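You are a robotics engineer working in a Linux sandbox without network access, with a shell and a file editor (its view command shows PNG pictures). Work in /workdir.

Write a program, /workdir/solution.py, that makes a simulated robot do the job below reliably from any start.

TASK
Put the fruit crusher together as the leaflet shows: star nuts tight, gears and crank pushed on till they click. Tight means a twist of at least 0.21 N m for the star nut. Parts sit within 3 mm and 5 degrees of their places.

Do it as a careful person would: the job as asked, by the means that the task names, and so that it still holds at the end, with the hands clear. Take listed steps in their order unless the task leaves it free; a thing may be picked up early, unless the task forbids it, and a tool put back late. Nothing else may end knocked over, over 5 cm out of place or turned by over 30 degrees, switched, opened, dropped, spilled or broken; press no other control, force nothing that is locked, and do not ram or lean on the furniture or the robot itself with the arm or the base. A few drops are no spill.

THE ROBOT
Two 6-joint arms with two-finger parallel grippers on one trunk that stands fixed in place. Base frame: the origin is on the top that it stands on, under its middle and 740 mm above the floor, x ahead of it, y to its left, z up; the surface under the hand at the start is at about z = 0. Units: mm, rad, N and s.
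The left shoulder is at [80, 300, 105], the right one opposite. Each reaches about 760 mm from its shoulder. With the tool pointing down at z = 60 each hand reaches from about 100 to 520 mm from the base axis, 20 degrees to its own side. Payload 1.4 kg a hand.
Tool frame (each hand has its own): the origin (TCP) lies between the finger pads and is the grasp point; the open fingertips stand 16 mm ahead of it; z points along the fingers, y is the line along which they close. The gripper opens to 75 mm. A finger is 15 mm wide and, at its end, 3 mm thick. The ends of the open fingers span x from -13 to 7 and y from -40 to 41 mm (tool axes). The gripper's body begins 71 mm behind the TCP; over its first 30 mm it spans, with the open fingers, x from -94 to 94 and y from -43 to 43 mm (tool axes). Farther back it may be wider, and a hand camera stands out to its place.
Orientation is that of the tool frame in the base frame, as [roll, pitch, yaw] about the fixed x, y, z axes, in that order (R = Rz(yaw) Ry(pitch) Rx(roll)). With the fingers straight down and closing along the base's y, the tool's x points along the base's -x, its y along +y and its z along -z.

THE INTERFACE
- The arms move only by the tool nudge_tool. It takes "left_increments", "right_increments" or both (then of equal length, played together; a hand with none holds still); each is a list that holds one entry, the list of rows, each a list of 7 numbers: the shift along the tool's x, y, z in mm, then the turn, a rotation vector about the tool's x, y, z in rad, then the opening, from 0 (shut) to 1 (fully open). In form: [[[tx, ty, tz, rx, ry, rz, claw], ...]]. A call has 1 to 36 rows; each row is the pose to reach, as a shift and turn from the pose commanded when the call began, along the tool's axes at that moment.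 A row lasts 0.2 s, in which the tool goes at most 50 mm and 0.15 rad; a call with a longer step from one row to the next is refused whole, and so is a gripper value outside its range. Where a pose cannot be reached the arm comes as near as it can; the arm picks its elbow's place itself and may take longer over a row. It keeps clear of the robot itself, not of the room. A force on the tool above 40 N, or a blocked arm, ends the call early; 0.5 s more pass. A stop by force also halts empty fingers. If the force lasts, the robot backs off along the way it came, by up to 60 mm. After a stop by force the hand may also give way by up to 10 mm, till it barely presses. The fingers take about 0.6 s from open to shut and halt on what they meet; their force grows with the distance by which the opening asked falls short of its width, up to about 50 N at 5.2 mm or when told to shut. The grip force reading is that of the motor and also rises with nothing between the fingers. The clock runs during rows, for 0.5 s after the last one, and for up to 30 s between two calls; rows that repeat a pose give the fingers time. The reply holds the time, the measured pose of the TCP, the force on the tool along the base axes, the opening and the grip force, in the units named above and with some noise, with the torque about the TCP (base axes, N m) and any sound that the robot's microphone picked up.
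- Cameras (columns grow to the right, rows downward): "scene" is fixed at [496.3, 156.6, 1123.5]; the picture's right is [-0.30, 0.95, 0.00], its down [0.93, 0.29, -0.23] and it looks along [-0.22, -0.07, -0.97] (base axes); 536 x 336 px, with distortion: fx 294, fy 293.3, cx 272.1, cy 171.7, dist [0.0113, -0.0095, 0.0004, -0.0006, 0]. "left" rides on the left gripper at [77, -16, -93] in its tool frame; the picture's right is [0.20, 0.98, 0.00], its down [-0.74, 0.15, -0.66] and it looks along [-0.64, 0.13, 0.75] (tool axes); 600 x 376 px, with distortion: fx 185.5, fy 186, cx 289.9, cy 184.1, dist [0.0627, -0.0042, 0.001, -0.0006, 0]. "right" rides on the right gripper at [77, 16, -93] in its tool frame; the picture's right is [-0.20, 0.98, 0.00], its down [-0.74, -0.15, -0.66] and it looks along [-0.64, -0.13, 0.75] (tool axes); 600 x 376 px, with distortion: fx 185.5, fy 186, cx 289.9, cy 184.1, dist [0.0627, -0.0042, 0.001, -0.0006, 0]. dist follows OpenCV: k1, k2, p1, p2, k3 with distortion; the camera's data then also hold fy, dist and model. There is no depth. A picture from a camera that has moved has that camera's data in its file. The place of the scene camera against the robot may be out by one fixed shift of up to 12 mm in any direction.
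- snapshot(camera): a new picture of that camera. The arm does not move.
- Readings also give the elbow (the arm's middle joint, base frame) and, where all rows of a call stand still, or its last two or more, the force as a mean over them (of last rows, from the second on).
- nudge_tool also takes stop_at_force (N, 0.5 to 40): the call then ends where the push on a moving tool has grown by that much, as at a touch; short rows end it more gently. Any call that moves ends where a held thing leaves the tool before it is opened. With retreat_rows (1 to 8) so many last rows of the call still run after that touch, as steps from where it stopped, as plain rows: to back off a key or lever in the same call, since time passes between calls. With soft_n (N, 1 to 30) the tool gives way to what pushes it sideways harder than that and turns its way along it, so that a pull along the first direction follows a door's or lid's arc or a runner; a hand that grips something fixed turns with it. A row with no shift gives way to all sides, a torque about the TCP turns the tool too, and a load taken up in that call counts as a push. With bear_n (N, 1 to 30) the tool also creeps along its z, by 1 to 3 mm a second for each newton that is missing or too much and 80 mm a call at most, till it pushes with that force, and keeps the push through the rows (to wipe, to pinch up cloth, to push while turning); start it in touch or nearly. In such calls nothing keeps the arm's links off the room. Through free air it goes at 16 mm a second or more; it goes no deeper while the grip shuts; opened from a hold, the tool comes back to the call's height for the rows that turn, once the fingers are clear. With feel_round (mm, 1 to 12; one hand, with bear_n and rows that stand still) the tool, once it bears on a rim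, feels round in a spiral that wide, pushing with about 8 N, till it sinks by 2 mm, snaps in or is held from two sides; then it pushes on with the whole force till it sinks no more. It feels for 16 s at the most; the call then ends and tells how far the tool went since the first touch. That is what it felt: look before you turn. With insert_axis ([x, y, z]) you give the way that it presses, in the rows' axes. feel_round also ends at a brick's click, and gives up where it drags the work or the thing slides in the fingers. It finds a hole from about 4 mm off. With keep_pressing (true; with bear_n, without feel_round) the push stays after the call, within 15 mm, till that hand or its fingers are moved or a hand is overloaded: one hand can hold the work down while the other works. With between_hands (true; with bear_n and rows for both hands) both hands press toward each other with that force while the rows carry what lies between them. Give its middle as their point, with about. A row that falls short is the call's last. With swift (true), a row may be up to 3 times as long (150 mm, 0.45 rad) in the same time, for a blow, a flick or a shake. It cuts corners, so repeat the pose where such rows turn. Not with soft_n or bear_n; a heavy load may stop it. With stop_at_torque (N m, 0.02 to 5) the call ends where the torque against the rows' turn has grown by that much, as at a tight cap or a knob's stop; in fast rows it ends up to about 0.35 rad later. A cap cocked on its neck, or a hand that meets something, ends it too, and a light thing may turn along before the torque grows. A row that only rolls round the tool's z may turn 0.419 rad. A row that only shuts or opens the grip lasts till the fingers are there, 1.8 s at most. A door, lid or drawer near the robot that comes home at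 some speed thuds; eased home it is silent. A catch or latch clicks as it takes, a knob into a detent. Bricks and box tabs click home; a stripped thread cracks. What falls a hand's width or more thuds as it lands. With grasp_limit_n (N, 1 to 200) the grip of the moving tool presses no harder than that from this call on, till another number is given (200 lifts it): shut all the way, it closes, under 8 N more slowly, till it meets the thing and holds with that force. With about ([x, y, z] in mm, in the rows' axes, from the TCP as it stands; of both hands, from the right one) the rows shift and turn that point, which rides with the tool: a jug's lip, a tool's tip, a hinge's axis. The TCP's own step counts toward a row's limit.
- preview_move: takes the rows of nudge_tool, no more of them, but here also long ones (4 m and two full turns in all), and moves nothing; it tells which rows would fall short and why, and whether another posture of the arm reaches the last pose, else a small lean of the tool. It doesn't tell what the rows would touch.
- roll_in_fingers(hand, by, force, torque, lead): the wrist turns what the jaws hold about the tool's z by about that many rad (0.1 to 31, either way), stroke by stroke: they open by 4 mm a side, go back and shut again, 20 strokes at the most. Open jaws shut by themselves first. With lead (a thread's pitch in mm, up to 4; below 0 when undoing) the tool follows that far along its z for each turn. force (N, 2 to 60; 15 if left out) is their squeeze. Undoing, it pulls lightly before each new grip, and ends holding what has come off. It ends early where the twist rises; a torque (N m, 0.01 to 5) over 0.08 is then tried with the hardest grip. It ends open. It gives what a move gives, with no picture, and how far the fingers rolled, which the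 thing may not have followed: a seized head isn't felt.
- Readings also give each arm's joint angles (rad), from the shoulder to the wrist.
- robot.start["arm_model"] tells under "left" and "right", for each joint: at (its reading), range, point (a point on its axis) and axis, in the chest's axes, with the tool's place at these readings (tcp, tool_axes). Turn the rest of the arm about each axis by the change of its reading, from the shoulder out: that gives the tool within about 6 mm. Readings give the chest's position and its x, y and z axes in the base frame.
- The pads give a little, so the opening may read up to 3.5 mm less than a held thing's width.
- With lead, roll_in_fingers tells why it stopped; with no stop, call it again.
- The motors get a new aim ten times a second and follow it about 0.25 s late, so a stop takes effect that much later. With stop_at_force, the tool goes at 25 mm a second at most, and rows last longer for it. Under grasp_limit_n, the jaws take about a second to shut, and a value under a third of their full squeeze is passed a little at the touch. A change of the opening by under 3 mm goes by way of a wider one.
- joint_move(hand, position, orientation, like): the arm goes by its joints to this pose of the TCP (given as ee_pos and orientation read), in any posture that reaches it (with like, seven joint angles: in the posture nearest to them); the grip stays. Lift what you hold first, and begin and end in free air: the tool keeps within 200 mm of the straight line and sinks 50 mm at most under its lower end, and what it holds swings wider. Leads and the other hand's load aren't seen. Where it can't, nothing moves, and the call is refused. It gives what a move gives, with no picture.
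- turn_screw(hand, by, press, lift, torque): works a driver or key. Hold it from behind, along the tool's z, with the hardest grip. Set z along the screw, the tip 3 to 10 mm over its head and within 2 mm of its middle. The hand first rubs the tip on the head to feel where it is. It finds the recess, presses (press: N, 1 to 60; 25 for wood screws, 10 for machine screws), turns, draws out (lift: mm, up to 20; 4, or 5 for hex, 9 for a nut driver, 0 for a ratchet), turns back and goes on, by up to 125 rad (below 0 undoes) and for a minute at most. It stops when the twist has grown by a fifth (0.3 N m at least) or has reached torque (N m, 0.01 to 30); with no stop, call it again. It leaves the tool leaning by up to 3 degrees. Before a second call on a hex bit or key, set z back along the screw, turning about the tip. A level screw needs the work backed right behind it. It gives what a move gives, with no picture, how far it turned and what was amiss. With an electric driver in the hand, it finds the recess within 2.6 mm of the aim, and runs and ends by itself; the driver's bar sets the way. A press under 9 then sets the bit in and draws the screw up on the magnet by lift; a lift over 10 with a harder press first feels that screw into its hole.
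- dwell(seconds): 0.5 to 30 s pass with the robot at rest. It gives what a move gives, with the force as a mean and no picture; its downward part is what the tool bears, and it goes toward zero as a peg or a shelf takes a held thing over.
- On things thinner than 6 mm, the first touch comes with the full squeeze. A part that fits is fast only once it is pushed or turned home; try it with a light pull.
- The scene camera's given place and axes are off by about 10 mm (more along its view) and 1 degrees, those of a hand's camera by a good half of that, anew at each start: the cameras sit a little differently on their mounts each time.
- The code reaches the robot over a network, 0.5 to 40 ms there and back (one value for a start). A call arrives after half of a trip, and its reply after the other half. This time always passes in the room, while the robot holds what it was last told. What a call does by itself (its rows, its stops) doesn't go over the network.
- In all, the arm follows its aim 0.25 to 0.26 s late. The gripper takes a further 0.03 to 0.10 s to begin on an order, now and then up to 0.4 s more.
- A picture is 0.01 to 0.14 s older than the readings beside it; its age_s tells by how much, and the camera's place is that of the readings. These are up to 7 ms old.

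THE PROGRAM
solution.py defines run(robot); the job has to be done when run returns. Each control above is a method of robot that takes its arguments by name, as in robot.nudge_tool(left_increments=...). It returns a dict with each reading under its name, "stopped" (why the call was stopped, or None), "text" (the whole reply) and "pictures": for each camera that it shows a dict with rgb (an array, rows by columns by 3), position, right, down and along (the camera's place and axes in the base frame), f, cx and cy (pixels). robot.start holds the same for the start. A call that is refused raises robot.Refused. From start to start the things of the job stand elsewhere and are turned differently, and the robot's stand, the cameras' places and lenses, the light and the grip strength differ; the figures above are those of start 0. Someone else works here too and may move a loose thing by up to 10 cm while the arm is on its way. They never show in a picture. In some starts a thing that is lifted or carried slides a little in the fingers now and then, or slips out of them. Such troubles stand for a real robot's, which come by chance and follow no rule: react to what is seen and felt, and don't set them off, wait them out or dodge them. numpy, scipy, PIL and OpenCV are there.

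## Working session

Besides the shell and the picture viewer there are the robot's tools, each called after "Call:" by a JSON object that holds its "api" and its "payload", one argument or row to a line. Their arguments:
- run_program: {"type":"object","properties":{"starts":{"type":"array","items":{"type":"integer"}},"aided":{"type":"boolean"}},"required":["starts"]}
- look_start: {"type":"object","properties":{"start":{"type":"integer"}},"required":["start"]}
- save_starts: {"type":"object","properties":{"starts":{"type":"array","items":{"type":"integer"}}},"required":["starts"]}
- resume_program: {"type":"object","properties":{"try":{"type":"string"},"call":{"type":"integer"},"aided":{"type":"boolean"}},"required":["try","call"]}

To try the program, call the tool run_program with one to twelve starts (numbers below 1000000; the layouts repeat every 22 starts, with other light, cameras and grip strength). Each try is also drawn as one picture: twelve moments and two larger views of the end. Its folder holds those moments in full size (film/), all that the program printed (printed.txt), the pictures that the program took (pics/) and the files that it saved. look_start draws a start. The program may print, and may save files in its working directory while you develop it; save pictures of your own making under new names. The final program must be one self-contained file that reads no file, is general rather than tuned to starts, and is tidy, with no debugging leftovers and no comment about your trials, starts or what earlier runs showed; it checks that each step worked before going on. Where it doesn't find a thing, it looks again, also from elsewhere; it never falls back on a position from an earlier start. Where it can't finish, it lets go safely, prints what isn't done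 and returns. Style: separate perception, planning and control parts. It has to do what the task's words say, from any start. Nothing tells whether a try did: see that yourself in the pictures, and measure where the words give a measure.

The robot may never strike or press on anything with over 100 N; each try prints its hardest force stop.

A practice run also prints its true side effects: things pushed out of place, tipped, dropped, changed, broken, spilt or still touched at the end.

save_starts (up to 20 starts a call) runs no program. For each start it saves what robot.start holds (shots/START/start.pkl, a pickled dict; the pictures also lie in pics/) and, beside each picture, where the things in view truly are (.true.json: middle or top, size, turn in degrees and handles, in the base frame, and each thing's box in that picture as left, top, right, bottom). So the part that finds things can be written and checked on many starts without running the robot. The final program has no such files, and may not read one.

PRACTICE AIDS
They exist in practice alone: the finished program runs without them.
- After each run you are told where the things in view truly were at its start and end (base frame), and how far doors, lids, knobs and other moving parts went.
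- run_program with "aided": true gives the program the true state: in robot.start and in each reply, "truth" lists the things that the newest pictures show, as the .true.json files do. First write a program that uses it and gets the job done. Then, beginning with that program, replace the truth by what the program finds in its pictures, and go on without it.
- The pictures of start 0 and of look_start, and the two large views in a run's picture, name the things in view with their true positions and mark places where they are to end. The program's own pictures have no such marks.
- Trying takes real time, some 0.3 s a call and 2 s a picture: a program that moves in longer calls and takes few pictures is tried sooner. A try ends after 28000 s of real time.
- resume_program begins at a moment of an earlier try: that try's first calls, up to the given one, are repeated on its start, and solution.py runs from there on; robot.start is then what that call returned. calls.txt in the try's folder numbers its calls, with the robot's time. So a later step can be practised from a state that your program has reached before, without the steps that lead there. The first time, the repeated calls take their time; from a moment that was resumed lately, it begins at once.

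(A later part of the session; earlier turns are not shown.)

```bash
cd /workdir; cat src/i_eyes.py src/k_space.py src/m_arms.py
```

```text
# ======================================================================
# Perception II: looking at things that are roughly known
# ======================================================================

OPEN_FINGERS = open_fingers_shape()


class Eyes:
    def __init__(self, robot, world):
        self.robot, self.world, self.rng = robot, world, np.random.default_rng(0)
        self.board_hues = {}
        given = robot.start["pictures"]["scene"]
        axes = np.column_stack([given["right"], given["down"], given["along"]])
        self.scene_camera = Body(world.belief, None, pose(Rotation.from_matrix(axes).as_matrix(), given["position"]),
                                 spread((11, 11, 18), 0.8))

    def overview(self):
        """A new picture of the scene camera."""
        picture = Picture(self.robot.snapshot(camera="scene")["pictures"]["scene"], self.scene_camera)
        picture.covers = [(shape, inverse(picture.pose) @ placed)
                          for hand in self.world.hands for shape, placed in hand.bodies()]
        self.gauge_light(picture)
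        return picture

    def picture(self, hand):
        """A new picture of a hand's camera."""
        picture = Picture(self.robot.snapshot(camera=hand.name)["pictures"][hand.name], hand.camera)
        bodies = hand.bodies()[:3] + self.world.other(hand).bodies()
        picture.covers = [(shape, inverse(hand.camera.pose) @ placed) for shape, placed in bodies]
        self.gauge_light(picture)
        return picture

    def covers(self, picture, but=None):
        back = inverse(picture.pose)
        return picture.covers + [(shape, back @ placed) for shape, placed in self.world.bodies(but)]

    def gauge_light(self, picture):
        """Finds the colour that the bare board has in the picture."""
        board = self.world.board
        grid = np.stack(np.meshgrid(np.arange(-140, 141, 20), np.arange(-400, 401, 20), 0), -1).reshape(-1, 3)
        points = apply(inverse(picture.pose) @ board.pose, grid)
        points = points[picture.in_sight(points, self.covers(picture), margin=6.0)]
        colours = self.board_hues.setdefault(picture.camera, [])
        if len(points) > 12 or not colours:
            pixels = picture.project(points)[None] if len(points) > 12 else self.rng.random((1, 500, 2)) * picture.size
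            colours.append(np.median(picture.colours(pixels)[0], axis=0))
        hue = np.median([colour / colour[1] for colour in colours], axis=0)
        picture.board_colour = hue * math.sqrt(colours[-1][1] * np.median([colour[1] for colour in colours]))

    def sight(self, picture, thing, slack=0.0, twist=np.zeros(6)):
        """Fits the thing near where it is believed to be, or a twist away; slack is a covariance to search beyond that."""
        covariance = thing.belief.covariance_of(thing.jacobian_from(picture.camera))
        covariance = 1.5 * covariance + slack + thing.about_middle(spread(0.3, 0.2))
        return fit_shape(picture, thing.shape, inverse(picture.pose) @ thing.pose @ from_twist(twist), covariance,
                         self.covers(picture, thing), self.rng)

    def follow(self, picture, thing, slack=None, enough=SURE_FIT):
        """Learns from the picture where the thing is, and returns the sighting.

        If it fits less than enough where it should be, it is sought as far around as the covariance slack.
        """
        sighting = self.sight(picture, thing)
        if slack is not None and sighting.score < enough and sighting.length > 20:
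            twists = self.rng.multivariate_normal(np.zeros(6), slack, 14) * np.linspace(0, 1.3, 14)[:, None]
            other = max((self.sight(picture, thing, slack / 4, twist) for twist in twists),
                        key=lambda s: s.score * (s.length > 0.6 * sighting.length))
            if other.score > max(sighting.score + 0.12, GOOD_FIT + 0.05) and other.length > 40:
                self.world.belief.loosen(thing, slack)
                sighting = other
        if sighting.seen:
            self.accept(picture, thing, thing.shape, sighting, thing.kind.round)
        return sighting

    def accept(self, picture, body, shape, sighting, is_round=False):
        """Takes a sighting into the belief, allowing for errors that all of its edges share."""
        middle = apply(sighting.placed, shape.middle)
        pixel, reach = norm(middle) / picture.focal[0], min(shape.radius, norm(middle) / 2)
        across = math.hypot(0.1, 0.15 * pixel)
        shared = spread((across, across, across * max(norm(middle) / reach, 1)), across / reach / DEG)
        to_body = adjoint(inverse(sighting.placed) @ axes_pose(middle, X, middle))
        shared = to_body @ shared @ to_body.T + is_round * np.diag([0, 0, 0, 0, 0, 1.0])
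        damping = np.linalg.inv(np.eye(6) + sighting.information @ shared)

        def pull():
            residual = to_twist(inverse(body.pose) @ picture.pose @ sighting.placed)
            return damping @ (sighting.information @ residual + sighting.pull)

        body.belief.fuse(body.jacobian_from(picture.camera), damping @ sighting.information, pull)

    def find_own_fingers(self, hand, picture):
        """Finds how the camera sits on the hand, from the open fingers in its picture."""
        covariance = self.world.belief.covariance_of(hand.tool.jacobian_from(hand.camera))
        expected = inverse(hand.camera.local)
        sighting = max((fit_shape(picture, OPEN_FINGERS, expected, 1.5 * covariance, [], self.rng) for _ in range(3)),
                       key=lambda s: s.score)
        if sighting.score > 0.45:
            self.accept(picture, hand.tool, OPEN_FINGERS, sighting)
        return sighting
# ======================================================================
# Planning I: clearance and routes through free air
# ======================================================================

class Setback(Exception):
    """A step did not go as planned; the message says what was seen or felt."""


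FAR = 30.0
HAND_HULL = np.vstack([PALM.corners, grid((-76, 6), (-48, 48), -60.7), PAD + 20 * Y, PAD - 20 * Y])


@functools.cache
def hand_skin(shape, fine):
    """Points on a part of the hand; the fine ones lie closest at the fingertips."""
    if not fine:
        return shape.skin(20)
    points = shape.skin(12)
    return np.vstack([points[points[:, 2] < -15], shape.skin(4)[shape.skin(4)[:, 2] > -15]]) if shape in FINGERS else points


class Space:
    """What a hand has to keep clear of. Things that are not known may stand anywhere up to the floor."""

    def __init__(self, world, hand, ignore=(), other_arm=True, floor=0.0):
        self.world, self.hand, self.floor, self.bodies = world, hand, floor, []
        self.on_board = inverse(world.board.pose)
        self.add((thing.shape, thing.pose) for thing in world.things
                 if thing.known and thing not in ignore and thing.parent is not hand.tool and thing is not world.board)
        self.other_arm = world.other(hand).bodies() if other_arm else []
        self.add([(STAND, np.eye(4)), (BLOCK, world.board.pose)] + self.other_arm)

    def add(self, bodies):
        self.bodies += [(shape, inverse(placed), apply(placed, shape.corners)) for shape, placed in bodies]

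    def height(self, points):
        """How far points are from the board, the table and the floor."""
        beside = (np.abs(apply(self.on_board, points)[..., :2]) - self.world.board.shape.high[:2]).max(-1)
        return np.minimum(points[..., 2] - self.floor, np.maximum(beside, points[..., 2] - BOARD_TOP))

    def distances(self, points, far=FAR):
        """From each point to the nearest body, as far as far."""
        flat = points.reshape(-1, 3)
        result, low, high = np.full(len(flat), far), flat.min(0) - far, flat.max(0) + far
        for shape, back, corners in self.bodies:
            if (corners.max(0) > low).all() and (corners.min(0) < high).all():
                local = apply(back, flat)
                near = np.flatnonzero(((local > shape.low - far) & (local < shape.high + far)).all(1))
                if len(near):
                    result[near] = np.minimum(result[near], shape.outside_by(local[near]))
        return result.reshape(points.shape[:-1])

    def clearance(self, motors, gap, held=None, fine=False):
        """For a stack of joint angles, how far arm, hand and what it holds are from the bodies and from the floor."""
        hand = self.hand
        parts = hand.fingers(np.eye(4), gap) + [(PALM, np.eye(4)), (hand.camera_shape, np.eye(4))]
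        skin = [apply(placed, hand_skin(shape, fine)) for shape, placed in parts]
        skin += [apply(held.local, held.shape.skin(15))] if held else []
        links = hand.links_at(motors)
        points = apply(links[5] @ shift(*TOOL_OUT) @ hand.tool.local, np.vstack(skin))
        balls = np.stack([apply(links[link], middle) for link, middle in LINK_BALLS], 1)
        nearest = np.minimum(self.distances(points), LINK_SHAPES[1].outside_by(
            apply(inverse(links[1]), points).reshape(-1, 3)).reshape(points.shape[:-1])).min(1)
        nearest = np.minimum(nearest, self.distances(balls, FAR + LINK_RADIUS).min(1) - LINK_RADIUS)
        return nearest, np.minimum(self.height(points).min(1), self.height(balls).min(1) - LINK_RADIUS)

    def free(self, motors, gap, held=None, fine=False):
        return np.minimum(*self.clearance(motors, gap, held, fine))

    def route(self, start, goal, gap, held=None):
        """Joint angles to pass through from start to goal, keeping well clear except near those two."""
        hand, rng, ends = self.hand, np.random.default_rng(1), np.array([start, goal])
        tips, margins = hand.tool_at(ends)[:, :3, 3], self.free(ends, gap, held) - 2

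        def clear(motors, slope):
            away = np.linalg.norm(hand.tool_at(motors)[:, None, :3, 3] - tips, axis=2)
            return self.free(motors, gap, held) > np.minimum((margins + slope * away).min(1), 6 + 70 * slope)

        @functools.cache
        def passable(a, b, slope):
            path = np.linspace(stops[a], stops[b], int(sweep(stops[a], stops[b]) / 20) + 5)[1:-1]
            return all(clear(path[k::3], slope).all() for k in (1, 2, 0))

        stops = [start, goal]
        for end in ends:
            tool = hand.tool_at(end)
            stops += [hand.motors_for(moved(tool @ shift(z=-back), up * Z)) for back in (0, 40) for up in (30, 70, 130)]
            stops += [hand.motors_for(moved(tool, 40 * heading(k * PI / 2) + 80 * Z)) for k in range(4)]
            stops += [end - angle * np.eye(6)[1] for angle in (0.15, 0.35, 0.6)]
        middle = ends.mean(0) * [1, 0, 0, 0, 0, 1] + [0, -0.1, 1.3, 1.2, PI / 2, 0]
        stops += list(middle + np.linspace(0, 1, 14)[:, None] * rng.normal(0, [0.6, 0.3, 0.3, 0.2, 0.4, 0.6], (14, 6)))
        stops = np.array(stops[:2] + [stop for stop in stops[2:] if hand.room(stop) > -0.02])
        for slope in (0.2, 0.1, 0.01):
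            lengths = sweep(stops[:, None], stops) + 150
            if not passable(0, 1, slope):
                lengths[:, 2 + np.flatnonzero(~clear(stops[2:], slope))] = np.inf
            for _ in range(400):
                before, way = dijkstra(lengths, indices=0, return_predecessors=True)[1], [1]
                while way[0] > 0:
                    way.insert(0, before[way[0]])
                if way[0] < 0:
                    break
                blocked = next((leg for leg in zip(way, way[1:]) if not passable(*leg, slope)), None)
                if not blocked:
                    return list(stops[way[1:]])
                lengths[blocked] = np.inf
        raise Setback(f"no free way for the {hand.name} arm")


def sweep(a, b):
    """Roughly how far the hand's parts travel between two sets of joint angles."""
    return np.linalg.norm((b - a) * [480, 520, 430, 260, 190, 130], axis=-1)


def awkwardness(hand, motors):
    """A cost for postures near the joints' ends, with a folded wrist, or far stretched; infinite if out of reach."""
    room = hand.room(motors)
    cost = (8 * np.maximum(0.2 - room, 0) + 3 * np.maximum(np.abs(motors[..., 4] - PI / 2) - 0.9, 0)
            + 0.1 * np.abs(motors[..., 5]) + np.maximum(1.0 - motors[..., 2], 0))
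    return np.where(room > 0.05, cost, np.inf)
# ======================================================================
# Control I: moving the soft arms
# ======================================================================

STIFFNESS = np.array([80, 80, 80, 10, 10, 10]) * 1e3
FRICTION_LAG = np.array([4.5, 12, 9, 7, 7.5, 6.5]) * 1e-3
OWN_DROOP = np.array([0, -2.5, 0, 0, 0, 0]) * 1e-3


def motor_angles(reply, hand):
    """The joint readings, refined by the finer reading of the tool's place."""
    angles = np.array(reply[hand.name + "_joint angles"])[[0, 1, 3, 4, 5, 6]]
    jacobian = tool_jacobian(hand.side, angles)[:3]
    miss = np.array(reply[hand.name + "_ee_pos"]) - forward(hand.side, angles)[:3, 3]
    return angles + jacobian.T @ np.linalg.solve(jacobian @ jacobian.T + 1e5 * np.eye(3), miss)


class Arm:
    """Commands one arm. The aim is what its joints are told; they trail it by their friction and their load."""

    def __init__(self, robot, hand, on_reply):
        self.robot, self.hand, self.on_reply = robot, hand, on_reply
        self.direction, self.trim, self.opening = np.zeros(6), np.zeros(6), 1.0
        self.read(robot.start)
        self.aim, self.aim_is_sure = hand.motors, False

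    def read(self, reply):
        self.hand.read(motor_angles(reply, self.hand), self.direction)
        self.hand.gap = reply[self.hand.name + "_finger_gap"]
        self.force, self.torque = (np.array(reply[self.hand.name + key]) for key in ("_wrist_force", "_ft_torque"))

    def make_aim_sure(self):
        """After a stop the robot sets the aim by itself; this sets it to a known one. Needs free air."""
        if not self.aim_is_sure:
            aim = np.clip(self.hand.motors, JOINT_LOW + 0.02, JOINT_HIGH - 0.02)
            tool = forward(self.hand.side, aim)
            self.on_reply(self.robot.joint_move(
                hand=self.hand.name, position=tool[:3, 3].tolist(),
                orientation=Rotation.from_matrix(tool[:3, :3]).as_euler("xyz").tolist()))
            self.aim, self.aim_is_sure = aim, True

    def play(self, aims, openings=None, **options):
        """Runs through the aims, with the fingers' opening for each if given; returns the last reply."""
        side, pace = self.hand.side, 2.8 if "swift" in options else 1.0
        stops, rows = [self.aim, *np.clip(aims, JOINT_LOW + 0.005, JOINT_HIGH - 0.005)], []
        for last, aim, opening in zip(stops, stops[1:], openings or itertools.repeat(self.opening)):
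            stride = np.divide(difference(forward(side, last), forward(side, aim)), (44, 0.13)).max()
            rows += [np.append(row, opening) for row in np.linspace(last, aim, int(stride / pace) + 2)[1:]]
        while True:
            rows = np.array(rows)
            twists = np.array([to_twist(t) for t in inverse(forward(side, self.aim)) @ forward(side, rows[:36, :6])])
            count = (np.maximum.accumulate(np.linalg.norm(twists[:, 3:], axis=1)) < 2.6).sum()
            increments = {self.hand.name + "_increments": [np.c_[twists[:count], rows[:count, 6]].tolist()]}
            reply = self.robot.nudge_tool(**increments, **options)
            self.on_reply(reply)
            self.aim, self.opening, rows = rows[count - 1, :6], float(rows[count - 1, 6]), rows[count:]
            if reply["stopped"] or "out of reach" in reply["text"]:
                self.aim, self.aim_is_sure, rows = self.hand.motors, False, []
            if not len(rows):
                return reply

    def give(self, motors, force, point, torque=(0, 0, 0)):
        """How far the aim must lie beyond the joints for the hand to press with a force at a point, and a torque."""
        wrench = np.r_[force, np.cross(point, force) + torque]
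        return wrench @ adjoint(self.hand.base) @ joint_screws(self.hand.side, motors + self.hand.errors) / STIFFNESS

    def unloaded(self, motors):
        """The aim at which the joints rest at these angles with no pull on them."""
        held = self.hand.held
        if not held:
            return motors + OWN_DROOP
        middle = apply(self.hand.tool_at(motors) @ held.local, held.shape.middle)
        return motors + OWN_DROOP + self.give(motors, held.kind.weight * Z, middle)

    def lead(self, path):
        """The aims that draw the joints along the path against their friction.

        What settling has just found to be needed beyond that is kept for each joint till it turns round.
        """
        aims, last, trim, self.trim = [], self.hand.motors.copy(), self.trim, np.zeros(6)
        for motors in path:
            moving = np.abs(motors - last) > 0.002
            direction = np.where(moving, np.sign(motors - last), self.direction)
            trim, last, self.direction = trim * (direction == self.direction), np.where(moving, motors, last), direction
            aims.append(self.unloaded(motors) + FRICTION_LAG * direction + trim)
        return aims

    def glide(self, path, openings=None):
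        """Follows the path through free air."""
        aims = self.lead(path)
        if self.play(aims + aims[-1:], openings and openings + openings[-1:])["stopped"]:
            raise Setback(f"the {self.hand.name} arm was stopped on its way")

    def travel(self, stops, opening):
        """Goes through the stops by its joints, easing into the last; the fingers move once it is well on its way."""
        self.make_aim_sure()
        path, self.trim = [self.hand.motors], np.zeros(6)
        for stop in stops:
            path += list(np.linspace(path[-1], stop, int(sweep(path[-1], stop) / (40 if self.hand.held else 55)) + 2)[1:])
        path = path[1:-1] + [path[-2] + share * (path[-1] - path[-2]) for share in (0.7, 0.92, 1.0)]
        waiting = min(3, len(path) - 1)
        self.glide(path, [self.opening] * waiting + [opening] * (len(path) - waiting))

    def joints_for(self, tools):
        path = self.hand.motors_for(np.array([self.hand.eased(tool) for tool in tools]))
        if not ((path > JOINT_LOW - 0.02) & (path < JOINT_HIGH + 0.02)).all():
            raise Setback(f"the {self.hand.name} arm cannot reach that far")
        return path

    def straight(self, tool, step):
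        """Joint angles along the straight line from where the tool is to this pose."""
        start = self.hand.tool.pose
        distance, angle = difference(start, tool)
        count = int(max(distance / step, angle / 0.08)) + 1
        return self.joints_for([between(start, tool, (k + 1) / count) for k in range(count)])

    def line(self, tool, step=10.0):
        self.glide(self.straight(tool, step))

    def press(self, path, force, point, torque=(0, 0, 0), begin=0.0):
        """Follows the path while a force at a point, given in the tool's axes, builds up from a share of it."""
        count = int((1 - begin) * norm(force) / 4) + 1
        path = list(path) + [path[-1]] * max(count - len(path), 0)
        shares = np.minimum(begin + (1 - begin) * np.arange(1, len(path) + 1) / count, 1)
        aims = [aim + share * self.give(motors, force, apply(self.hand.tool_at(motors), point), torque)
                for aim, motors, share in zip(self.lead(path), path, shares)]
        if self.play(aims + aims[-1:])["stopped"]:
            raise Setback(f"the {self.hand.name} arm was stopped while it pressed")

    def relax(self):
        """Eases the aim back to where the joints are, so that the hand presses on nothing."""
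        aim, self.trim = self.unloaded(self.hand.motors), np.zeros(6)
        self.play(np.linspace(self.aim, aim, int(sweep(self.aim, aim) / 15) + 2)[1:])

    def settle(self, tool, tolerance=1.2, tries=4, point=(0, 0, 10), free=np.zeros(3)):
        """Corrects until the point, given in the tool's axes, is within the tolerance, but for the free direction.

        Returns by how much it still misses.
        """
        for count in range(tries + 1):
            miss = apply(tool, point) - apply(self.hand.tool.pose, point)
            aside = miss - 0.8 * free * (miss @ free)
            if count == tries or norm(aside) < tolerance and difference(tool, self.hand.tool.pose)[1] < 0.8 * DEG:
                lag = self.aim - self.unloaded(self.hand.motors) - FRICTION_LAG * self.direction
                self.trim = np.clip(lag, -FRICTION_LAG, FRICTION_LAG) * (norm(aside) < 2 * tolerance)
                return norm(aside)
            wanted = self.straight(moved(tool, aside - miss), np.inf)[-1]
            error, rest = wanted - self.hand.motors, self.unloaded(wanted)
            moving, onward = np.abs(error) > 0.0018, np.sign(error) == self.direction
            self.direction = np.where(moving, np.sign(error), self.direction)
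            aim = np.where(moving, np.where(onward, self.aim + error, rest + FRICTION_LAG * self.direction), self.aim)
            slack = FRICTION_LAG * [2, 2, 2, 4, 4, 4] + (0.0 if self.aim_is_sure else 0.02)
            self.play([np.clip(aim, rest - slack, rest + slack)] * 2)

    def set_gap(self, gap, **options):
        self.opening = float(np.clip(gap / FULL_GAP, 0, 1))
        self.play([self.aim] * 2, **options)
```

```bash
cd /workdir; cat src/l_plans.py
```

```text
# ======================================================================
# Planning II: which hand takes a part, how, and where it is put down on the way
# ======================================================================

BACK_OFF, LIFT, HOVER = 35.0, 30.0, 5.0
PICK_PLAYS, DROP_PLAYS = (8.0, 4.0), (3.5, 2.0)
HOP_COST = 3.0
FIRST_TURN, STROKE_PLAY = 35 * DEG, 4.0


class Station:
    """Equivalent poses in which a part is taken or left, and what each grip of each hand costs there.

    The costs start as cheap guesses; the full check is made only for those that a plan relies on.
    """

    def __init__(self, spaces, grips, poses, extra=0.0, way_out=LIFT * Z, plays=DROP_PLAYS):
        self.spaces, self.grips, self.poses, self.way_out, self.choices = spaces, grips, poses, way_out, plays
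        self.tools = poses[:, None] @ np.array([grip.tool for grip in grips])
        self.costs = np.array([self.guess(space) for space in spaces]) + np.reshape(extra, (-1, 1))
        self.plays = {}

    def guess(self, space):
        hand = space.hand
        costs = np.maximum(awkwardness(hand, hand.motors_for(self.tools)),
                           awkwardness(hand, hand.motors_for(moved(self.tools, self.way_out))))
        tools = self.tools[np.isfinite(costs)]
        lowest = space.height(apply(tools, np.vstack([HAND_HULL, hand.camera_shape.corners[8::2]]))).min(-1)
        costs[np.isfinite(costs)] += np.where(lowest > -3, 0.5 * (1 + tools[:, 2, 2]), np.inf)
        return costs

    def carried(self, variant, grip):
        """Tool poses that are passed with the part in the hand."""
        return np.array([moved(self.tools[variant, grip], self.way_out * k) for k in (0.3, 0.6, 1)])

    def check(self, arm, variant, grip):
        space, tool, width = self.spaces[arm], self.tools[variant, grip], self.grips[grip].width
        hand, leeway = space.hand, self.grips[grip].leeway
        backing = hand.motors_for(np.array([moved(tool @ shift(z=-back), up * Z)
                                            for back, up in ((0, 0), (12, 0), (BACK_OFF, 0), (BACK_OFF, 25))]))
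        carrying = hand.motors_for(self.carried(variant, grip))
        best = np.inf, 0.0
        if hand.room(np.vstack([backing[:3], carrying])).min() > 0.03 and hand.room(backing[3]) > -0.1:
            for extra, play in enumerate(self.choices):
                if extra < best[0]:
                    beside, above = map(np.min, space.clearance(backing, min(width + 2 * play, FULL_GAP), fine=True))
                    if above + leeway > 1.0:
                        best = min(best, (extra + crowding(beside + leeway) + 1.5 * max(1 - above / 6, 0) ** 2, play))
        if best[0] < np.inf:
            best = best[0] + crowding(space.clearance(carrying, width, fine=True)[0].min() + leeway) / 2, best[1]
        self.costs[arm, variant, grip] += best[0]
        self.plays[arm, variant, grip] = best[1]


class StudStation(Station):
    """A nut has to be turned onto its stud before it is let go."""

    def carried(self, variant, grip):
        turning = self.poses[variant] @ rot_z(FIRST_TURN * np.array([0.5, 1])) @ self.grips[grip].tool
        return np.vstack([super().carried(variant, grip), moved(turning, 0.6 * self.way_out), moved(turning, self.way_out)])


def crowding(clearance):
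    return 4 * max(1 - clearance / 8, 0) ** 2 if clearance > 0.3 else np.inf


def wrist_levers(hand, tools, points, direction):
    """With what lever a force along the direction at each point bends the wrist of a hand at each tool pose."""
    links = hand.links_at(np.nan_to_num(hand.motors_for(tools)))
    return np.linalg.norm([(np.cross(points - link[..., :3, 3], direction) * link[..., :3, axis]).sum(-1)
                           for link, axis in zip(links[3:], (1, 0, 2))], axis=0)


@dataclass
class Hop:
    """One carry: the hand takes the part at source with the grip and leaves it at target."""
    hand: Hand
    grip: Grip
    source: np.ndarray
    target: np.ndarray
    pick_play: float
    drop_play: float
    final: bool
    cost: float


def cheapest_chain(first, rests, last, most_hops):
    """The cheapest carries from first to last by way of rests, as (cost, [(from, to, arm, grip)])."""
    grip_costs = np.array([grip.cost for grip in first.grips]) + HOP_COST
    takes, leaves = [first] + [take for _, take in rests], [leave for leave, _ in rests] + [last]
    taking = np.array([(s.costs.min(1) + grip_costs).ravel() for s in takes])
    leaving = np.array([s.costs.min(1).ravel() for s in leaves])
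    reached, history, best = np.r_[0, np.full(len(rests), np.inf)], [], (np.inf, [])
    for _ in range(most_hops):
        holding = reached[:, None] + taking
        arriving = holding.min(0) + leaving
        history.append((holding.argmin(0), arriving.argmin(1)))
        if arriving[-1].min() < best[0]:
            chain, to = [], len(rests)
            for sources, holds in reversed(history):
                chain.insert(0, (takes[sources[holds[to]]], leaves[to], *divmod(holds[to], len(first.grips))))
                to = sources[holds[to]] - 1
            best = arriving[-1].min(), chain
        reached = np.r_[np.inf, arriving[:-1].min(1)]
    return best


def checked_chain(first, rests, last, most_hops):
    """The first carry of the cheapest chain that stands the full check, or None."""
    for _ in range(1500):
        cost, chain = cheapest_chain(first, rests, last, most_hops)
        if not chain:
            return None
        uses = [(station, arm, station.costs[arm, :, grip].argmin(), grip)
                for source, target, arm, grip in chain for station in (source, target)]
        doubtful = [use for use in uses if use[1:] not in use[0].plays]
        if not doubtful:
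            (source, arm, start, grip), (target, _, end, _) = uses[:2]
            return Hop(source.spaces[arm].hand, first.grips[grip], source.poses[start], target.poses[end],
                       source.plays[arm, start, grip], target.plays[arm, end, grip], target is last, cost)
        doubtful[0][0].check(*doubtful[0][1:])
    return None


class Planner:
    def __init__(self, world):
        self.world = world

    def seat_station(self, spaces, grips, seat):
        kind, frame = seat.kind, self.world.frame.pose
        outward = frame[:3, :3] @ seat.outward
        poses, extra = frame @ seat.local @ kind.symmetries, 0.0
        if kind is DISH:
            leans = np.array([6, 8, 11])
            poses = np.array([turned(p, -lean * DEG * p[:3, 1], apply(p, (kind.shape.low[0] + 3, 0, 0)))
                              for p in poses for lean in leans])
            extra = np.tile(leans / 5, 2)
        elif kind in (WHITE_ROLLER, BLACK_ROLLER):
            drops = np.array([0, 5, 9])
            poses, extra = np.vstack([moved(poses, drop * Z) for drop in drops]), np.repeat(drops / 4, len(poses))
        elif kind in (NUT, CRANK):
            poses = poses[0] @ rot_z(np.arange(24) * PI / 12)
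            extra = (1 + poses[:, 2, 0]) * (kind is CRANK)
        station = (StudStation if kind is NUT else Station)(spaces, grips, poses, extra, outward * (seat.travel + HOVER))
        station.costs[..., [not grip.mounts for grip in grips]] = np.inf
        if seat.clicks:
            station.costs += [wrist_levers(space.hand, station.tools, poses[0, :3, 3], outward) / 30 for space in spaces]
        return station

    def free_spots(self, space, part):
        """Places on the board with room around them: near the part, and near some within easy reach."""
        board, reach = self.world.board, part.shape.radius
        half = board.shape.high[:2] - max(0.8 * reach, 35)
        spots = apply(board.pose, grid(np.linspace(-half[0], half[0], 14), np.linspace(-half[1], half[1], 38), 15))
        room = space.distances(spots, 150.0) - reach
        wishes = [part.middle[:2], (430, 0), (400, 220), (400, -220), (260, 380), (260, -380)]
        picks = {np.argmin(np.linalg.norm(spots[:, :2] - wish, axis=1) + 6 * np.maximum(55 - room, 0)) for wish in wishes}
        return [spots[k, :2] for k in sorted(picks) if room[k] > 12]

    def rest_stations(self, spaces, grips, part):
        """Pairs of stations, for leaving the part on the board and for taking it up again."""
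        kind, pairs = part.kind, []
        rests = kind.rests[:2] if kind is NUT and part.pose[2, 2] < -0.5 else kind.rests[:1]
        tilts = [0.0] + [sign * kind.teeter * share for share in (0.5, 1) for sign in SIGNS if kind.teeter]
        for spot, rest in itertools.product(self.free_spots(spaces[0], part), rests):
            yaws = np.arange(0, 2 * PI / (kind.symmetry if rest[2, 2] > 0.9 else 1) - 0.01, PI / 6)
            for yaw in yaws:
                leans = [(abs(t), turn(t * axis) @ rest) for t in tilts for axis in ((X, Y) if t else (X,))]
                poses = np.array([kind.standing(rot_z(yaw) @ lean, *spot, BOARD_TOP) for _, lean in leans])
                extra = np.repeat([5 * tilt for tilt, _ in leans], kind.symmetry) + norm(spot - part.middle[:2]) / 600
                pairs.append((Station(spaces, grips, (poses[:, None] @ kind.symmetries).reshape(-1, 4, 4), extra),
                              Station(spaces, grips, poses[0] @ kind.symmetries, 0.2, plays=PICK_PLAYS)))
        return pairs

    def first_station(self, spaces, part):
        """Where the part is now; in a hand, the grip that it is held with is the only one to begin with."""
        hand, kind = self.world.holder(part), part.kind
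        if not hand:
            return Station(spaces, kind.grips, part.pose @ kind.symmetries, plays=PICK_PLAYS)
        actual = Grip(inverse(part.local), hand.grip.width, 1.0, hand.grip.mounts, leeway=1.5)
        station, use = Station(spaces, kind.grips + [actual], part.pose[None]), (self.world.hands.index(hand), 0, len(kind.grips))
        station.costs[:] = np.inf
        station.costs[use] = station.plays[use] = 0.0
        return station

    def next_hop(self, part, seat):
        """The first carry on the part's way to its seat."""
        spaces = [Space(self.world, hand, ignore=[part], other_arm=False) for hand in self.world.hands]
        first = self.first_station(spaces, part)
        last = self.seat_station(spaces, first.grips, seat)
        hop = checked_chain(first, [], last, 1)
        if not hop or hop.cost > 3 * HOP_COST:
            hop = checked_chain(first, self.rest_stations(spaces, first.grips, part), last, 4) or hop
        if not hop:
            raise Setback(f"no way to take the {part.kind.name} to its seat")
        return hop

    def way_to_put_down(self, part):
        """A carry that leaves a held part on the board."""
        spaces = [Space(self.world, hand, ignore=[part], other_arm=False) for hand in self.world.hands]
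        first = self.first_station(spaces, part)
        for leave, _ in self.rest_stations(spaces, first.grips, part):
            hop = checked_chain(first, [], leave, 1)
            if hop:
                return hop
        raise Setback(f"no place to put the {part.kind.name} down")


@dataclass
class Stroke:
    """A hand's turn of a nut: from this pose of the tool in the seat's axes, clockwise by the angle."""
    hand: Hand
    tool: np.ndarray
    angle: float
    worth: float


def first_turn(world, hand, end, travel):
    """The longest turn with which the hand can bring the nut that it holds to this pose on the top of its stud."""
    angles, space = np.arange(FIRST_TURN, 110 * DEG, 5 * DEG), Space(world, hand, other_arm=False)
    tools, fits = end @ rot_z(angles) @ inverse(hand.held.local), np.ones(len(angles), bool)
    for out in (travel - 2, travel + 20):
        motors = hand.motors_for(moved(tools, out * Z))
        fits &= hand.room(motors) > 0.06
        if fits.any():
            fits[fits] = space.clearance(motors[fits], hand.gap, fine=True)[0] > 3.5
    return angles[max(np.argmin(np.r_[fits, False]) - 1, 0)]


def best_stroke(world, seat):
    """The longest turn that a hand can give the nut all the way down its stud."""
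    yaws, strokes = -np.arange(72) * 5 * DEG, []
    for hand, depth, lean in itertools.product(world.hands, (9, 12), range(0, 36, 5)):
        space, fits = Space(world, hand, ignore=[seat.part], other_arm=False), np.ones(len(yaws), bool)
        tools = rot_z(yaws) @ shift(z=NUT_TOP - depth / 2) @ rot_y(PI - lean * DEG) @ shift(1, 0, depth / 2 - 16)
        for out in (0, seat.travel):
            motors = hand.motors_for(world.frame.pose @ seat.local @ moved(tools, out * Z))
            fits &= hand.room(motors) > 0.04
            if fits.any():
                fits[fits] = space.clearance(motors[fits], NUT_WIDTH + 2 * STROKE_PLAY, fine=True)[0] > 2
        for first in np.flatnonzero(fits):
            angle = (np.argmin(np.r_[np.roll(fits, -first)[:25], False]) - 1) * 5 * DEG
            strokes.append(Stroke(hand, tools[first], angle, angle * (1 + depth / 30 - lean / 100)))
    best = max(strokes, key=lambda stroke: stroke.worth, default=None)
    if not best or best.angle < 10 * DEG:
        raise Setback("no room to turn the star nut")
    return best


def framing(x, y):
    """How far inside a hand's picture, and how far beside its shut fingers, the ray x, y, 1 lies."""
    return np.min([1.35 - np.abs(x), 0.9 - np.abs(y), 0.7 * (np.abs(x) - y - 0.1)], axis=0)


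def viewpoints(hand, points, distances, count=12000):
    """Joint angles, chosen by chance, at which the hand's camera has one of the points beside its fingers.

    Returns them with the camera's poses and what it costs to go there, the cheapest first.
    """
    rng = np.random.default_rng(2)
    points = points[rng.integers(len(points), size=count)]
    postures = rng.uniform([-0.5, 0, 0, 0.9, 0.4, -2], [0.5, 0, 0, 3.5, 2.75, 2], (count, 6))
    postures[:, 0] -= hand.side * np.arctan2(*(points - arm_foot(hand.side))[:, 1::-1].T)
    cameras = hand.tool_at(postures) @ hand.camera.local
    rays = rng.uniform([-0.75, -0.9, 1], [0.75, 0.9, 1], (10 * count, 3))
    rays = unit(rays[framing(*rays.T[:2]) > 0.22][:count])
    cameras[:, :3, 3] = points - np.einsum("nij,nj->ni", cameras[:, :3, :3], rays) * rng.uniform(*distances, (count, 1))
    motors = hand.motors_for(cameras @ inverse(hand.camera.local))
    costs = np.nan_to_num(awkwardness(hand, motors) + sweep(hand.motors, motors) / 500, nan=np.inf, posinf=np.inf)
    order = np.argsort(costs)[:np.isfinite(costs).sum()]
    return motors[order], cameras[order], costs[order]


def in_the_open(bodies, point, eyes):
    """Which of the eyes have none of the bodies between themselves and the point."""
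    sees = np.ones(len(eyes), bool)
    for shape, placed in bodies:
        back = inverse(placed)
        margin = min(3.0, shape.outside_by(apply(back, point[None]))[0] - 0.5)
        sees[sees] = ~shape.hides(apply(back, point), apply(back, eyes[sees]), margin)
    return sees


def cheapest_free(space, motors, costs):
    """The number of the cheapest posture that is well clear of everything, or None."""
    order = np.argsort(costs)[:min(np.isfinite(costs).sum(), 600)]
    for first in range(0, len(order), 30):
        some = order[first:first + 30]
        some = some[space.free(motors[some], space.hand.gap if space.hand.held else SHUT, space.hand.held) > 22]
        if len(some):
            return some[0]
    return None


def view_for(space, thing, point, distances, taste):
    """Joint angles from which the hand's camera sees a point of a thing, or None.

    taste gives a cost for directions from the point to the camera.
    """
    motors, cameras, costs = viewpoints(space.hand, point[None], distances)
    rays = cameras[:, :3, 3] - point
    costs += np.linalg.norm(rays, axis=1) / 60 + taste(unit(rays))
    costs[(rays[:, 2] < 0) | ~in_the_open(space.world.bodies(but=thing) + space.other_arm, point, point + rays)] = np.inf
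    best = cheapest_free(space, motors, costs)
    return None if best is None else motors[best]


def view_quality(cameras, point, blinds=()):
    """How well a camera at each of these poses shows a point that lies low, from 0 to 1."""
    rays = cameras[:, :3, 3] - point
    x, y, z = -np.einsum("nji,nj->in", cameras[:, :3, :3], rays)
    x, y, distance = x / np.maximum(z, 1), y / np.maximum(z, 1), np.linalg.norm(rays, axis=1)
    quality = np.prod(np.clip([5 * framing(x, y), 4 * rays[:, 2] / distance - 1.9, (420 - distance) / 260], 0, 1), axis=0)
    quality[quality > 0] *= in_the_open(blinds, point, cameras[quality > 0, :3, 3])
    return quality


def most_telling_view(world, points, wishes, earlier):
    """The hand and its joint angles that show most of what the earlier camera poses have not; or None."""
    options = []
    for hand in world.hands:
        motors, cameras, costs = (values[:1500] for values in viewpoints(hand, points, (150, 300)))
        cameras, gains = np.vstack([cameras, *(camera[None] for camera in earlier)]), 0.0
        for point, wish in zip(points, wishes):
            blinds = [(shape, placed) for shape, placed in world.bodies() if norm(placed[:3, 3] - point) < 2.5 * shape.radius]
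            new, old = np.split(view_quality(cameras, point, blinds), [len(motors)])
            new_rays, old_rays = np.split(unit(cameras[:, :3, 3] - point), [len(motors)])
            sameness = 0.6 + 0.4 * np.exp(12 * (new_rays @ old_rays[old > 0].T - 1))
            gains += wish * new * np.prod(1 - np.minimum(1.6 * old[old > 0], 0.95) * sameness, axis=1)
        costs = (costs + sweep(world.other(hand).motors, PARKED) / 150) / 6 - np.log(gains + 1e-9)
        best = cheapest_free(Space(world, hand, other_arm=False, floor=world.unseen_height), motors, costs)
        options += [] if best is None else [(costs[best], hand, motors[best])]
    return min(options, key=lambda option: option[0])[1:] if options else None
```

```bash
cd /workdir; cat src/n_handling.py src/o_mounting.py
```

```text
# ======================================================================
# Control II: looking, taking, carrying and putting down
# ======================================================================

class Missing(Setback):
    """A thing is not where it was believed to be."""

    def __init__(self, thing, message):
        super().__init__(f"the {thing.kind.name} {message}")
        self.thing = thing


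class Handler:
    def __init__(self, robot):
        self.robot, self.world, self.clicks = robot, World(), 0
        self.arms = {hand: Arm(robot, hand, self.read) for hand in self.world.hands}
        self.eyes = Eyes(robot, self.world)

    def read(self, reply):
        self.clicks += any(sound in str(reply.get("heard")) for sound in ("snap", "click"))
        for arm in self.arms.values():
            arm.read(reply)

    def go(self, hand, motors, gap=SHUT):
        """Moves through free air; empty fingers go to the gap on the way."""
        arm = self.arms[hand]
        if not np.isfinite(motors).all():
            raise Setback(f"the {hand.name} arm cannot reach that far")
        space = Space(self.world, hand, floor=self.world.unseen_height)
        stops = space.route(hand.motors, motors, hand.gap if hand.held else max(gap, hand.gap), hand.held)
        arm.travel(stops, arm.opening if hand.held else min(gap / FULL_GAP, 1.0))

    def park(self, hand):
        if sweep(hand.motors, PARKED) > 60:
            self.go(hand, PARKED)

    def look(self, hand):
        """Takes a picture and learns from it where the frame is."""
        picture, frame = self.eyes.picture(hand), self.world.frame
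        if frame.known and not self.eyes.follow(picture, frame).seen:
            sighting = self.eyes.follow(picture, frame, frame.about_middle(spread((4, 4, 0.1), (0.1, 0.1, 2))))
            if sighting.absent and sighting.length > 700:
                raise Missing(frame, "is not where it was")
        for thing in self.world.things:
            if thing.kind is HOPPER and thing.parent is frame and frame.known:
                self.eyes.follow(picture, thing)
        return picture

    def sight(self, hand, part):
        """Takes a picture with the hand's camera and learns from it where the part is."""
        if self.world.holder(part):
            slack = part.about_parent(spread((5, 1, 5), (3, 14, 3)))
        else:
            slack = part.about_middle(spread(4, 4) if part.parent else spread((7, 7, 1), (3, 3, 12)))
        return self.eyes.follow(self.look(hand), part, slack)

    def witness(self, hand, part, point, path=()):
        """Lets the other hand look at a point of the part, from the side, and out of the way of the hand's path."""
        other, own_view = self.world.other(hand), unit(hand.camera.pose[:3, 3] - point)
        space = Space(self.world, other, floor=self.world.unseen_height)
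        space.add(body for motors in path for body in hand.bodies(motors))
        distances = 100 + part.shape.radius * 0.7, 300
        motors = view_for(space, part, point, distances, lambda views: 4 * (views @ own_view) ** 2)
        if motors is None:
            return Sighting(np.eye(4))
        self.go(other, motors)
        return self.sight(other, part)

    def watch(self, hand, part):
        """Makes sure that a part is still where it was, and learns more closely where that is."""
        if hand.held is part:
            if hand.has_lost_part:
                raise Missing(part, "has left the fingers")
            self.world.belief.loosen(part, part.about_parent(spread((0.4, 0.02, 0.4), (0.1, 1.0, 0.1))))
            if self.sight(hand, part).absent and not self.witness(hand, part, part.middle).seen and hand.grip.mounts:
                hand.grip = replace(hand.grip, mounts=False)
                raise Setback(f"it cannot be seen how the {part.kind.name} sits in the fingers")
        else:
            sighting = self.sight(hand, part)
            if sighting.absent or not sighting.seen and not part.parent:
                raise Missing(part, "is not where it was")

    def check_steady(self, part, before, millimetres, degrees):
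        """Plans no longer hold if the part lies too far from where it lay before, in its parent's axes."""
        distance, angle = difference(before @ shift(*part.shape.middle), part.local @ shift(*part.shape.middle))
        if distance > millimetres or angle > degrees * DEG:
            raise Setback(f"the {part.kind.name} lies {distance:.0f} mm and {angle / DEG:.0f} degrees from where it did")

    def reach(self, hand, part, tool, gap):
        """Brings the fingers, open to the gap, round the part; tool() tells where that is by the latest picture."""
        arm, planned = self.arms[hand], part.local
        self.park(self.world.other(hand))
        self.go(hand, hand.motors_for(hand.eased(tool() @ shift(z=-BACK_OFF))), gap)
        self.watch(hand, part)
        if not part.parent:
            self.check_steady(part, planned, 6, 12)
        poised = hand.eased(tool() @ shift(z=4 - BACK_OFF))
        if arm.settle(poised, 2.5, 2, free=poised[:3, 2]) > 5:
            raise Setback(f"the {hand.name} hand does not get in line with the {part.kind.name}")
        arm.line(tool() @ shift(z=-12))
        self.watch(hand, part)
        arm.line(tool(), 5)
        if arm.settle(tool()) > 4:
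            raise Setback(f"the {hand.name} hand does not get round the {part.kind.name}")

    def take(self, hop, part):
        """Grips the part and lifts it."""
        hand, arm = hop.hand, self.arms[hop.hand]
        hold = inverse(part.pose) @ hop.source @ hop.grip.tool
        self.reach(hand, part, lambda: part.pose @ hold, hop.grip.width + 2 * hop.pick_play)
        arm.set_gap(0)
        if not max(hop.grip.width - 5, 1) < hand.gap < hop.grip.width + 3:
            raise Setback(f"the fingers closed to {hand.gap:.0f} mm on the {part.kind.name}")
        x, _, z, _, pitch, _ = to_twist(inverse(hand.tool.pose) @ part.pose @ hold)
        part.put(hand.tool, hand.tool.pose @ shift(x, 0, z) @ rot_y(pitch) @ inverse(hop.grip.tool), np.zeros((6, 6)))
        self.world.belief.loosen(part, part.about_parent(spread((1.2, 0.4, 1.2), (1.2, 2.5, 1.2))))
        hand.held, hand.grip, hand.gripped_gap = part, hop.grip, hand.gap
        arm.line(moved(hand.tool.pose, LIFT * Z))
        self.watch(hand, part)

    def carry(self, hand, target):
        """Brings what the hand holds to a pose in free air."""
        part, gripped = hand.held, hand.held.local
        self.park(self.world.other(hand))
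        self.go(hand, hand.motors_for(hand.eased(target @ inverse(gripped))))
        self.watch(hand, part)
        self.check_steady(part, gripped, 3 + part.shape.radius / 20, 6)

    def let_go(self, hand, play):
        """Opens the fingers a little and draws them back."""
        arm, hand.held = self.arms[hand], None
        arm.set_gap(hand.gap + 2 + 2 * play)
        arm.line(hand.tool.pose @ shift(z=-BACK_OFF), 8)

    def set_down(self, hop):
        """Leaves the part on the board, to take it up in another way."""
        hand, arm, part = hop.hand, self.arms[hop.hand], hop.hand.held
        self.carry(hand, moved(hop.target, LIFT * Z))
        arm.line(moved(hop.target, 6 * Z) @ inverse(part.local), 8)
        arm.line(moved(hop.target, -3 * Z) @ inverse(part.local), 3)
        arm.relax()
        part.put(None, part.kind.at_rest(part.pose, BOARD_TOP), spread((3, 3, 0.5), (1.5, 1.5, 8)))
        self.let_go(hand, hop.drop_play)
        if self.sight(hand, part).score < SURE_FIT:
            part.forget()

    def back_off(self, hand):
        """Gets a hand out of whatever it may be touching."""
        arm = self.arms[hand]
        arm.relax()
        if not hand.held and arm.opening * FULL_GAP < hand.gap:
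            arm.set_gap(hand.gap + 10)
        if Space(self.world, hand).free(hand.motors[None], hand.gap, hand.held)[0] < 12:
            way = moved(hand.tool.pose, 25 * Z) if hand.held else hand.tool.pose @ shift(z=-25)
            if hand.room(hand.motors_for(way)) > -0.02:
                arm.line(way, 8)
# ======================================================================
# Control III: bringing a part onto its seat
# ======================================================================

class Fitting:
    """Brings the part that a hand holds onto its seat."""

    BITE, HOME = 4.0, 2.5

    def __init__(self, handler, hop, seat):
        self.handler, self.seat, self.play, self.world = handler, seat, hop.drop_play, handler.world
        self.hand, self.arm, self.part, self.frame = hop.hand, handler.arms[hop.hand], hop.hand.held, self.world.frame
        self.goal, self.aside = inverse(self.frame.pose) @ hop.target, np.zeros(3)
        self.spare = (self.goal - seat.local)[:3, 3] @ seat.outward

    @property
    def outward(self):
        return self.frame.pose[:3, :3] @ self.seat.outward

    @property
    def local(self):
        return inverse(self.frame.pose) @ self.part.pose

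    @property
    def out(self):
        """How far the part still has to go."""
        return (self.local - self.seat.local)[:3, 3] @ self.seat.outward

    def target(self, out):
        """The part's pose when it is that far out of its seat."""
        return self.frame.pose @ moved(self.goal, (out - self.spare) * self.seat.outward + self.aside)

    def tool(self, out):
        return self.target(out) @ inverse(self.part.local)

    def path(self):
        """Poses that the tool is going to pass."""
        return [self.tool(self.spare), self.tool(self.spare) @ shift(z=-BACK_OFF)]

    def push(self, out, force, step):
        self.arm.press(self.arm.straight(self.tool(out), step), -force * self.outward, self.part.local[:3, 3])

    def poise(self, out):
        self.arm.line(self.tool(out + 1), 6)
        self.arm.settle(self.tool(out), 0.6, 3, self.part.local[:3, 3], self.outward)

    def align(self):
        """Hovers before the seat, and learns from both hands' cameras how the part lies to it."""
        self.aside = np.zeros(3)
        self.arm.line(self.tool(self.seat.travel + HOVER + 2), 6)
        self.arm.make_aim_sure()
        self.world.belief.loosen(self.part, self.part.about_middle(spread(1.5, 2)))
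        self.handler.watch(self.hand, self.part)
        self.handler.witness(self.hand, self.part, self.part.pose[:3, 3], self.arm.joints_for(self.path()))

    def enter(self):
        """Tells whether the part got past the rim of its seat."""
        self.poise(self.seat.travel + HOVER - 1)
        self.push(self.seat.travel - 2 * self.BITE, 1, 2)
        return self.out < self.seat.travel - self.BITE

    def bring_home(self):
        """Tells whether the part went all the way."""
        for force in (2, 6):
            self.push(self.spare - 2, force * (self.spare < 1), 5)
            self.arm.relax()
            if self.out < self.spare + self.HOME:
                return True
        return False

    def mount(self):
        """Tries spot by spot, in widening rings round where the way in seems to be."""
        across = axes_pose(self.seat.outward, X)[:3, :2]
        for radius, count in ((1.2, 5), (2.1, 7), (3.0, 9)):
            self.align()
            for offset in [np.zeros(2), *circle(radius, count)]:
                self.aside = across @ offset
                if self.enter() and self.bring_home():
                    return
            self.world.belief.loosen(self.frame, self.frame.about_middle(spread((0.5, 0.5, 0), (0, 0, 0.2))))
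        self.arm.line(self.tool(self.seat.travel + 20), 6)
        raise Setback(f"the {self.seat.name} does not go on")

    def release(self, out=0.0):
        seated = self.frame.pose @ moved(self.seat.nearest(self.local), out * self.seat.outward)
        self.part.put(self.frame, seated, spread(1.5, 1.5))
        self.seat.part = self.part
        self.handler.let_go(self.hand, self.play)

    def run(self):
        self.handler.carry(self.hand, self.target(self.seat.travel + 20))
        self.mount()
        self.release()


class DishFitting(Fitting):
    """The dish has room all round, so nothing guides it: it is steered all the way down."""

    def enter(self):
        self.poise(self.seat.travel + HOVER)
        self.arm.line(self.tool(self.spare + 20), 12)
        self.poise(self.spare + 4)
        return True


class ClickFitting(Fitting):
    """A gear or the crank is pushed along its shaft till it clicks."""

    def mount(self):
        self.clicks = self.handler.clicks
        super().mount()

    def bring_home(self):
        self.push(0, 1, 3)
        for force in (5, 8, 12, 16, 22):
            if self.handler.clicks == self.clicks:
                self.arm.press([self.hand.motors], -force * self.outward, self.part.local[:3, 3], begin=0.6)
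        self.arm.relax()
        pushed, self.clicks = self.out, self.handler.clicks
        self.push(pushed + 10, -1, 3)
        self.arm.relax()
        if self.out > pushed + 7.5 or pushed > 4:
            return False
        middle = moved(self.hand.tool.pose, (pushed - self.out) / 2 * self.outward)
        self.arm.settle(middle, 0.7, 3, self.part.local[:3, 3])
        return True


class NutFitting(Fitting):
    """A star nut is turned on the top of its stud till its thread has caught."""

    def __init__(self, handler, hop, seat):
        super().__init__(handler, hop, seat)
        self.angle = first_turn(self.world, self.hand, hop.target, seat.travel)
        self.start = self.goal = self.goal @ rot_z(self.angle)

    def turning(self, out, step):
        angles = np.linspace(0, self.angle, int(self.angle / step) + 2)
        return self.target(out) @ rot_z(-angles) @ inverse(self.part.local)

    def path(self):
        turning = self.turning(self.seat.travel, 0.4)
        return [*turning, turning[-1] @ shift(z=-BACK_OFF)]

    def enter(self):
        self.poise(self.seat.travel + HOVER - 1)
        self.push(self.seat.travel - 2, 2, 2)
        path = self.arm.joints_for(self.turning(self.seat.travel - 2, 0.09)[1:])
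        self.arm.press(path, -2 * self.outward, self.part.local[:3, 3], begin=1.0)
        self.arm.relax()
        return True

    def bring_home(self):
        """Tells whether the nut stands a light pull."""
        before = self.out
        self.arm.line(moved(self.hand.tool.pose, 7 * self.outward), 2.5)
        caught = self.out < before + 3
        if caught:
            self.arm.relax()
        return caught

    def release(self):
        super().release(self.seat.travel - 1)


class Tightening:
    """Runs a nut that has caught its thread down the stud, stroke by stroke, and tightens it.

    On the way down the grip is so light that the pads slip before the thread takes harm.
    """

    SQUEEZE, SEATED, TIGHT, TORQUE = 3.0, 0.3, 0.5, 0.7

    def __init__(self, handler, seat):
        self.handler, self.seat, self.nut, self.frame = handler, seat, seat.part, handler.world.frame
        self.stroke = best_stroke(handler.world, seat)
        self.hand, self.arm, self.rise = self.stroke.hand, handler.arms[self.stroke.hand], 0.0

    @property
    def out(self):
        return float(np.clip((self.nut.local - self.seat.local)[2, 3], 0, self.seat.travel))

    @property
    def twist(self):
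        """The torque with which the nut holds against the hand, with the joints' friction."""
        lever = (self.hand.tool.pose[:3, 3] - self.nut.middle) / 1000
        return (self.arm.torque + np.cross(lever, self.arm.force))[2]

    def tool(self, share=1.0):
        """The tool's pose when it has made that share of the stroke."""
        return self.frame.pose @ self.seat.local @ shift(z=self.out) @ rot_z(-share * self.stroke.angle) @ self.stroke.tool

    def aims(self, shares):
        return self.arm.lead(self.arm.joints_for([moved(self.tool(share), self.rise * Z) for share in shares]))

    def strokes(self, count):
        """Ends with the fingers still shut, and tells whether all went through."""
        shares = np.linspace(0, 1, int(self.stroke.angle / 0.33) + 2)
        back, forth = self.aims(shares[-2::-1]), self.aims(shares[1:])
        wide, narrow = (NUT_WIDTH + 2 * STROKE_PLAY) / FULL_GAP, (NUT_WIDTH - self.SQUEEZE) / FULL_GAP
        aims = [self.arm.aim] + (back + back[-1:] * 2 + forth + forth[-1:] * 2) * count
        openings = ([wide] * (len(back) + 2) + [narrow] * (len(forth) + 2)) * count
        if self.arm.play(aims[:-1], openings, swift=True)["stopped"]:
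            return False
        if not NUT_WIDTH - self.SQUEEZE + 0.7 < self.hand.gap < NUT_WIDTH + 2:
            raise Setback(f"the fingers closed to {self.hand.gap:.0f} mm on the star nut")
        angle = count * self.stroke.angle
        self.nut.local = self.nut.local @ shift(z=-min(PITCH * angle / (2 * PI), self.out)) @ rot_z(-angle)
        self.handler.world.belief.loosen(self.nut, spread((0, 0, 0.3), (0, 0, 4)))
        self.rise = np.clip(self.rise + 0.6 * (self.tool() - self.hand.tool.pose)[2, 3], -5, 5)
        return True

    def regain(self, share):
        """Opens the fingers and brings them to that share of the stroke."""
        self.arm.set_gap(NUT_WIDTH + 2 * STROKE_PLAY)
        self.arm.make_aim_sure()
        self.arm.line(self.tool(share))
        self.arm.settle(self.tool(share))

    def wrench(self):
        """Twists the nut with the hardest grip and a set torque; tells whether it held against that."""
        self.regain(0.2)
        self.arm.set_gap(0)
        for _ in range(3):
            onward = turned(self.hand.tool.pose, -0.01 * Z, self.nut.middle)
            self.arm.press(self.arm.joints_for([onward]), np.zeros(3), np.zeros(3), -1000 * self.TORQUE * Z)
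            if self.twist > self.TIGHT:
                self.arm.relax()
                return True
        self.regain(1.0)
        return False

    def run(self):
        self.handler.reach(self.hand, self.nut, self.tool, NUT_WIDTH + 2 * STROKE_PLAY)
        count = 2 if self.stroke.angle > 60 * DEG else 3
        for _ in range(int(1.8 * self.seat.travel / PITCH * 2 * PI / self.stroke.angle / count)):
            if not self.strokes(count):
                self.regain(1.0)
            elif (self.twist > self.SEATED or self.out == 0) and self.wrench():
                break
        else:
            raise Setback("the star nut does not get tight")
        self.handler.let_go(self.hand, STROKE_PLAY)
        self.handler.watch(self.hand, self.nut)
        if self.out > 3.5:
            raise Setback(f"the star nut is stiff {self.out:.0f} mm above its seat")
        self.seat.done = True


def verify(handler, seat):
    """Looks at a part that was let go on its seat, from the side too if there is any doubt.

    That a gear or the crank has stood a pull tells more about its place than a picture does.
    """
    part = seat.part
    hand = min(handler.world.hands, key=lambda hand: norm(hand.tool.pose[:3, 3] - part.middle))
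    sightings = [handler.sight(hand, part)]
    if sightings[0].score < SURE_FIT or sightings[0].share < 0.3 or not seat.holds(part.local):
        sightings.append(handler.witness(hand, part, part.middle))
    if all(sighting.absent for sighting in sightings):
        raise Missing(part, "is not on its seat")
    if not seat.holds(part.local) and not seat.clicks:
        seat.part = None
        raise Setback(f"the {seat.name} does not sit right")
    seat.done = True


def fitting_for(seat):
    return ClickFitting if seat.clicks else {DISH: DishFitting, NUT: NutFitting}.get(seat.kind, Fitting)
```

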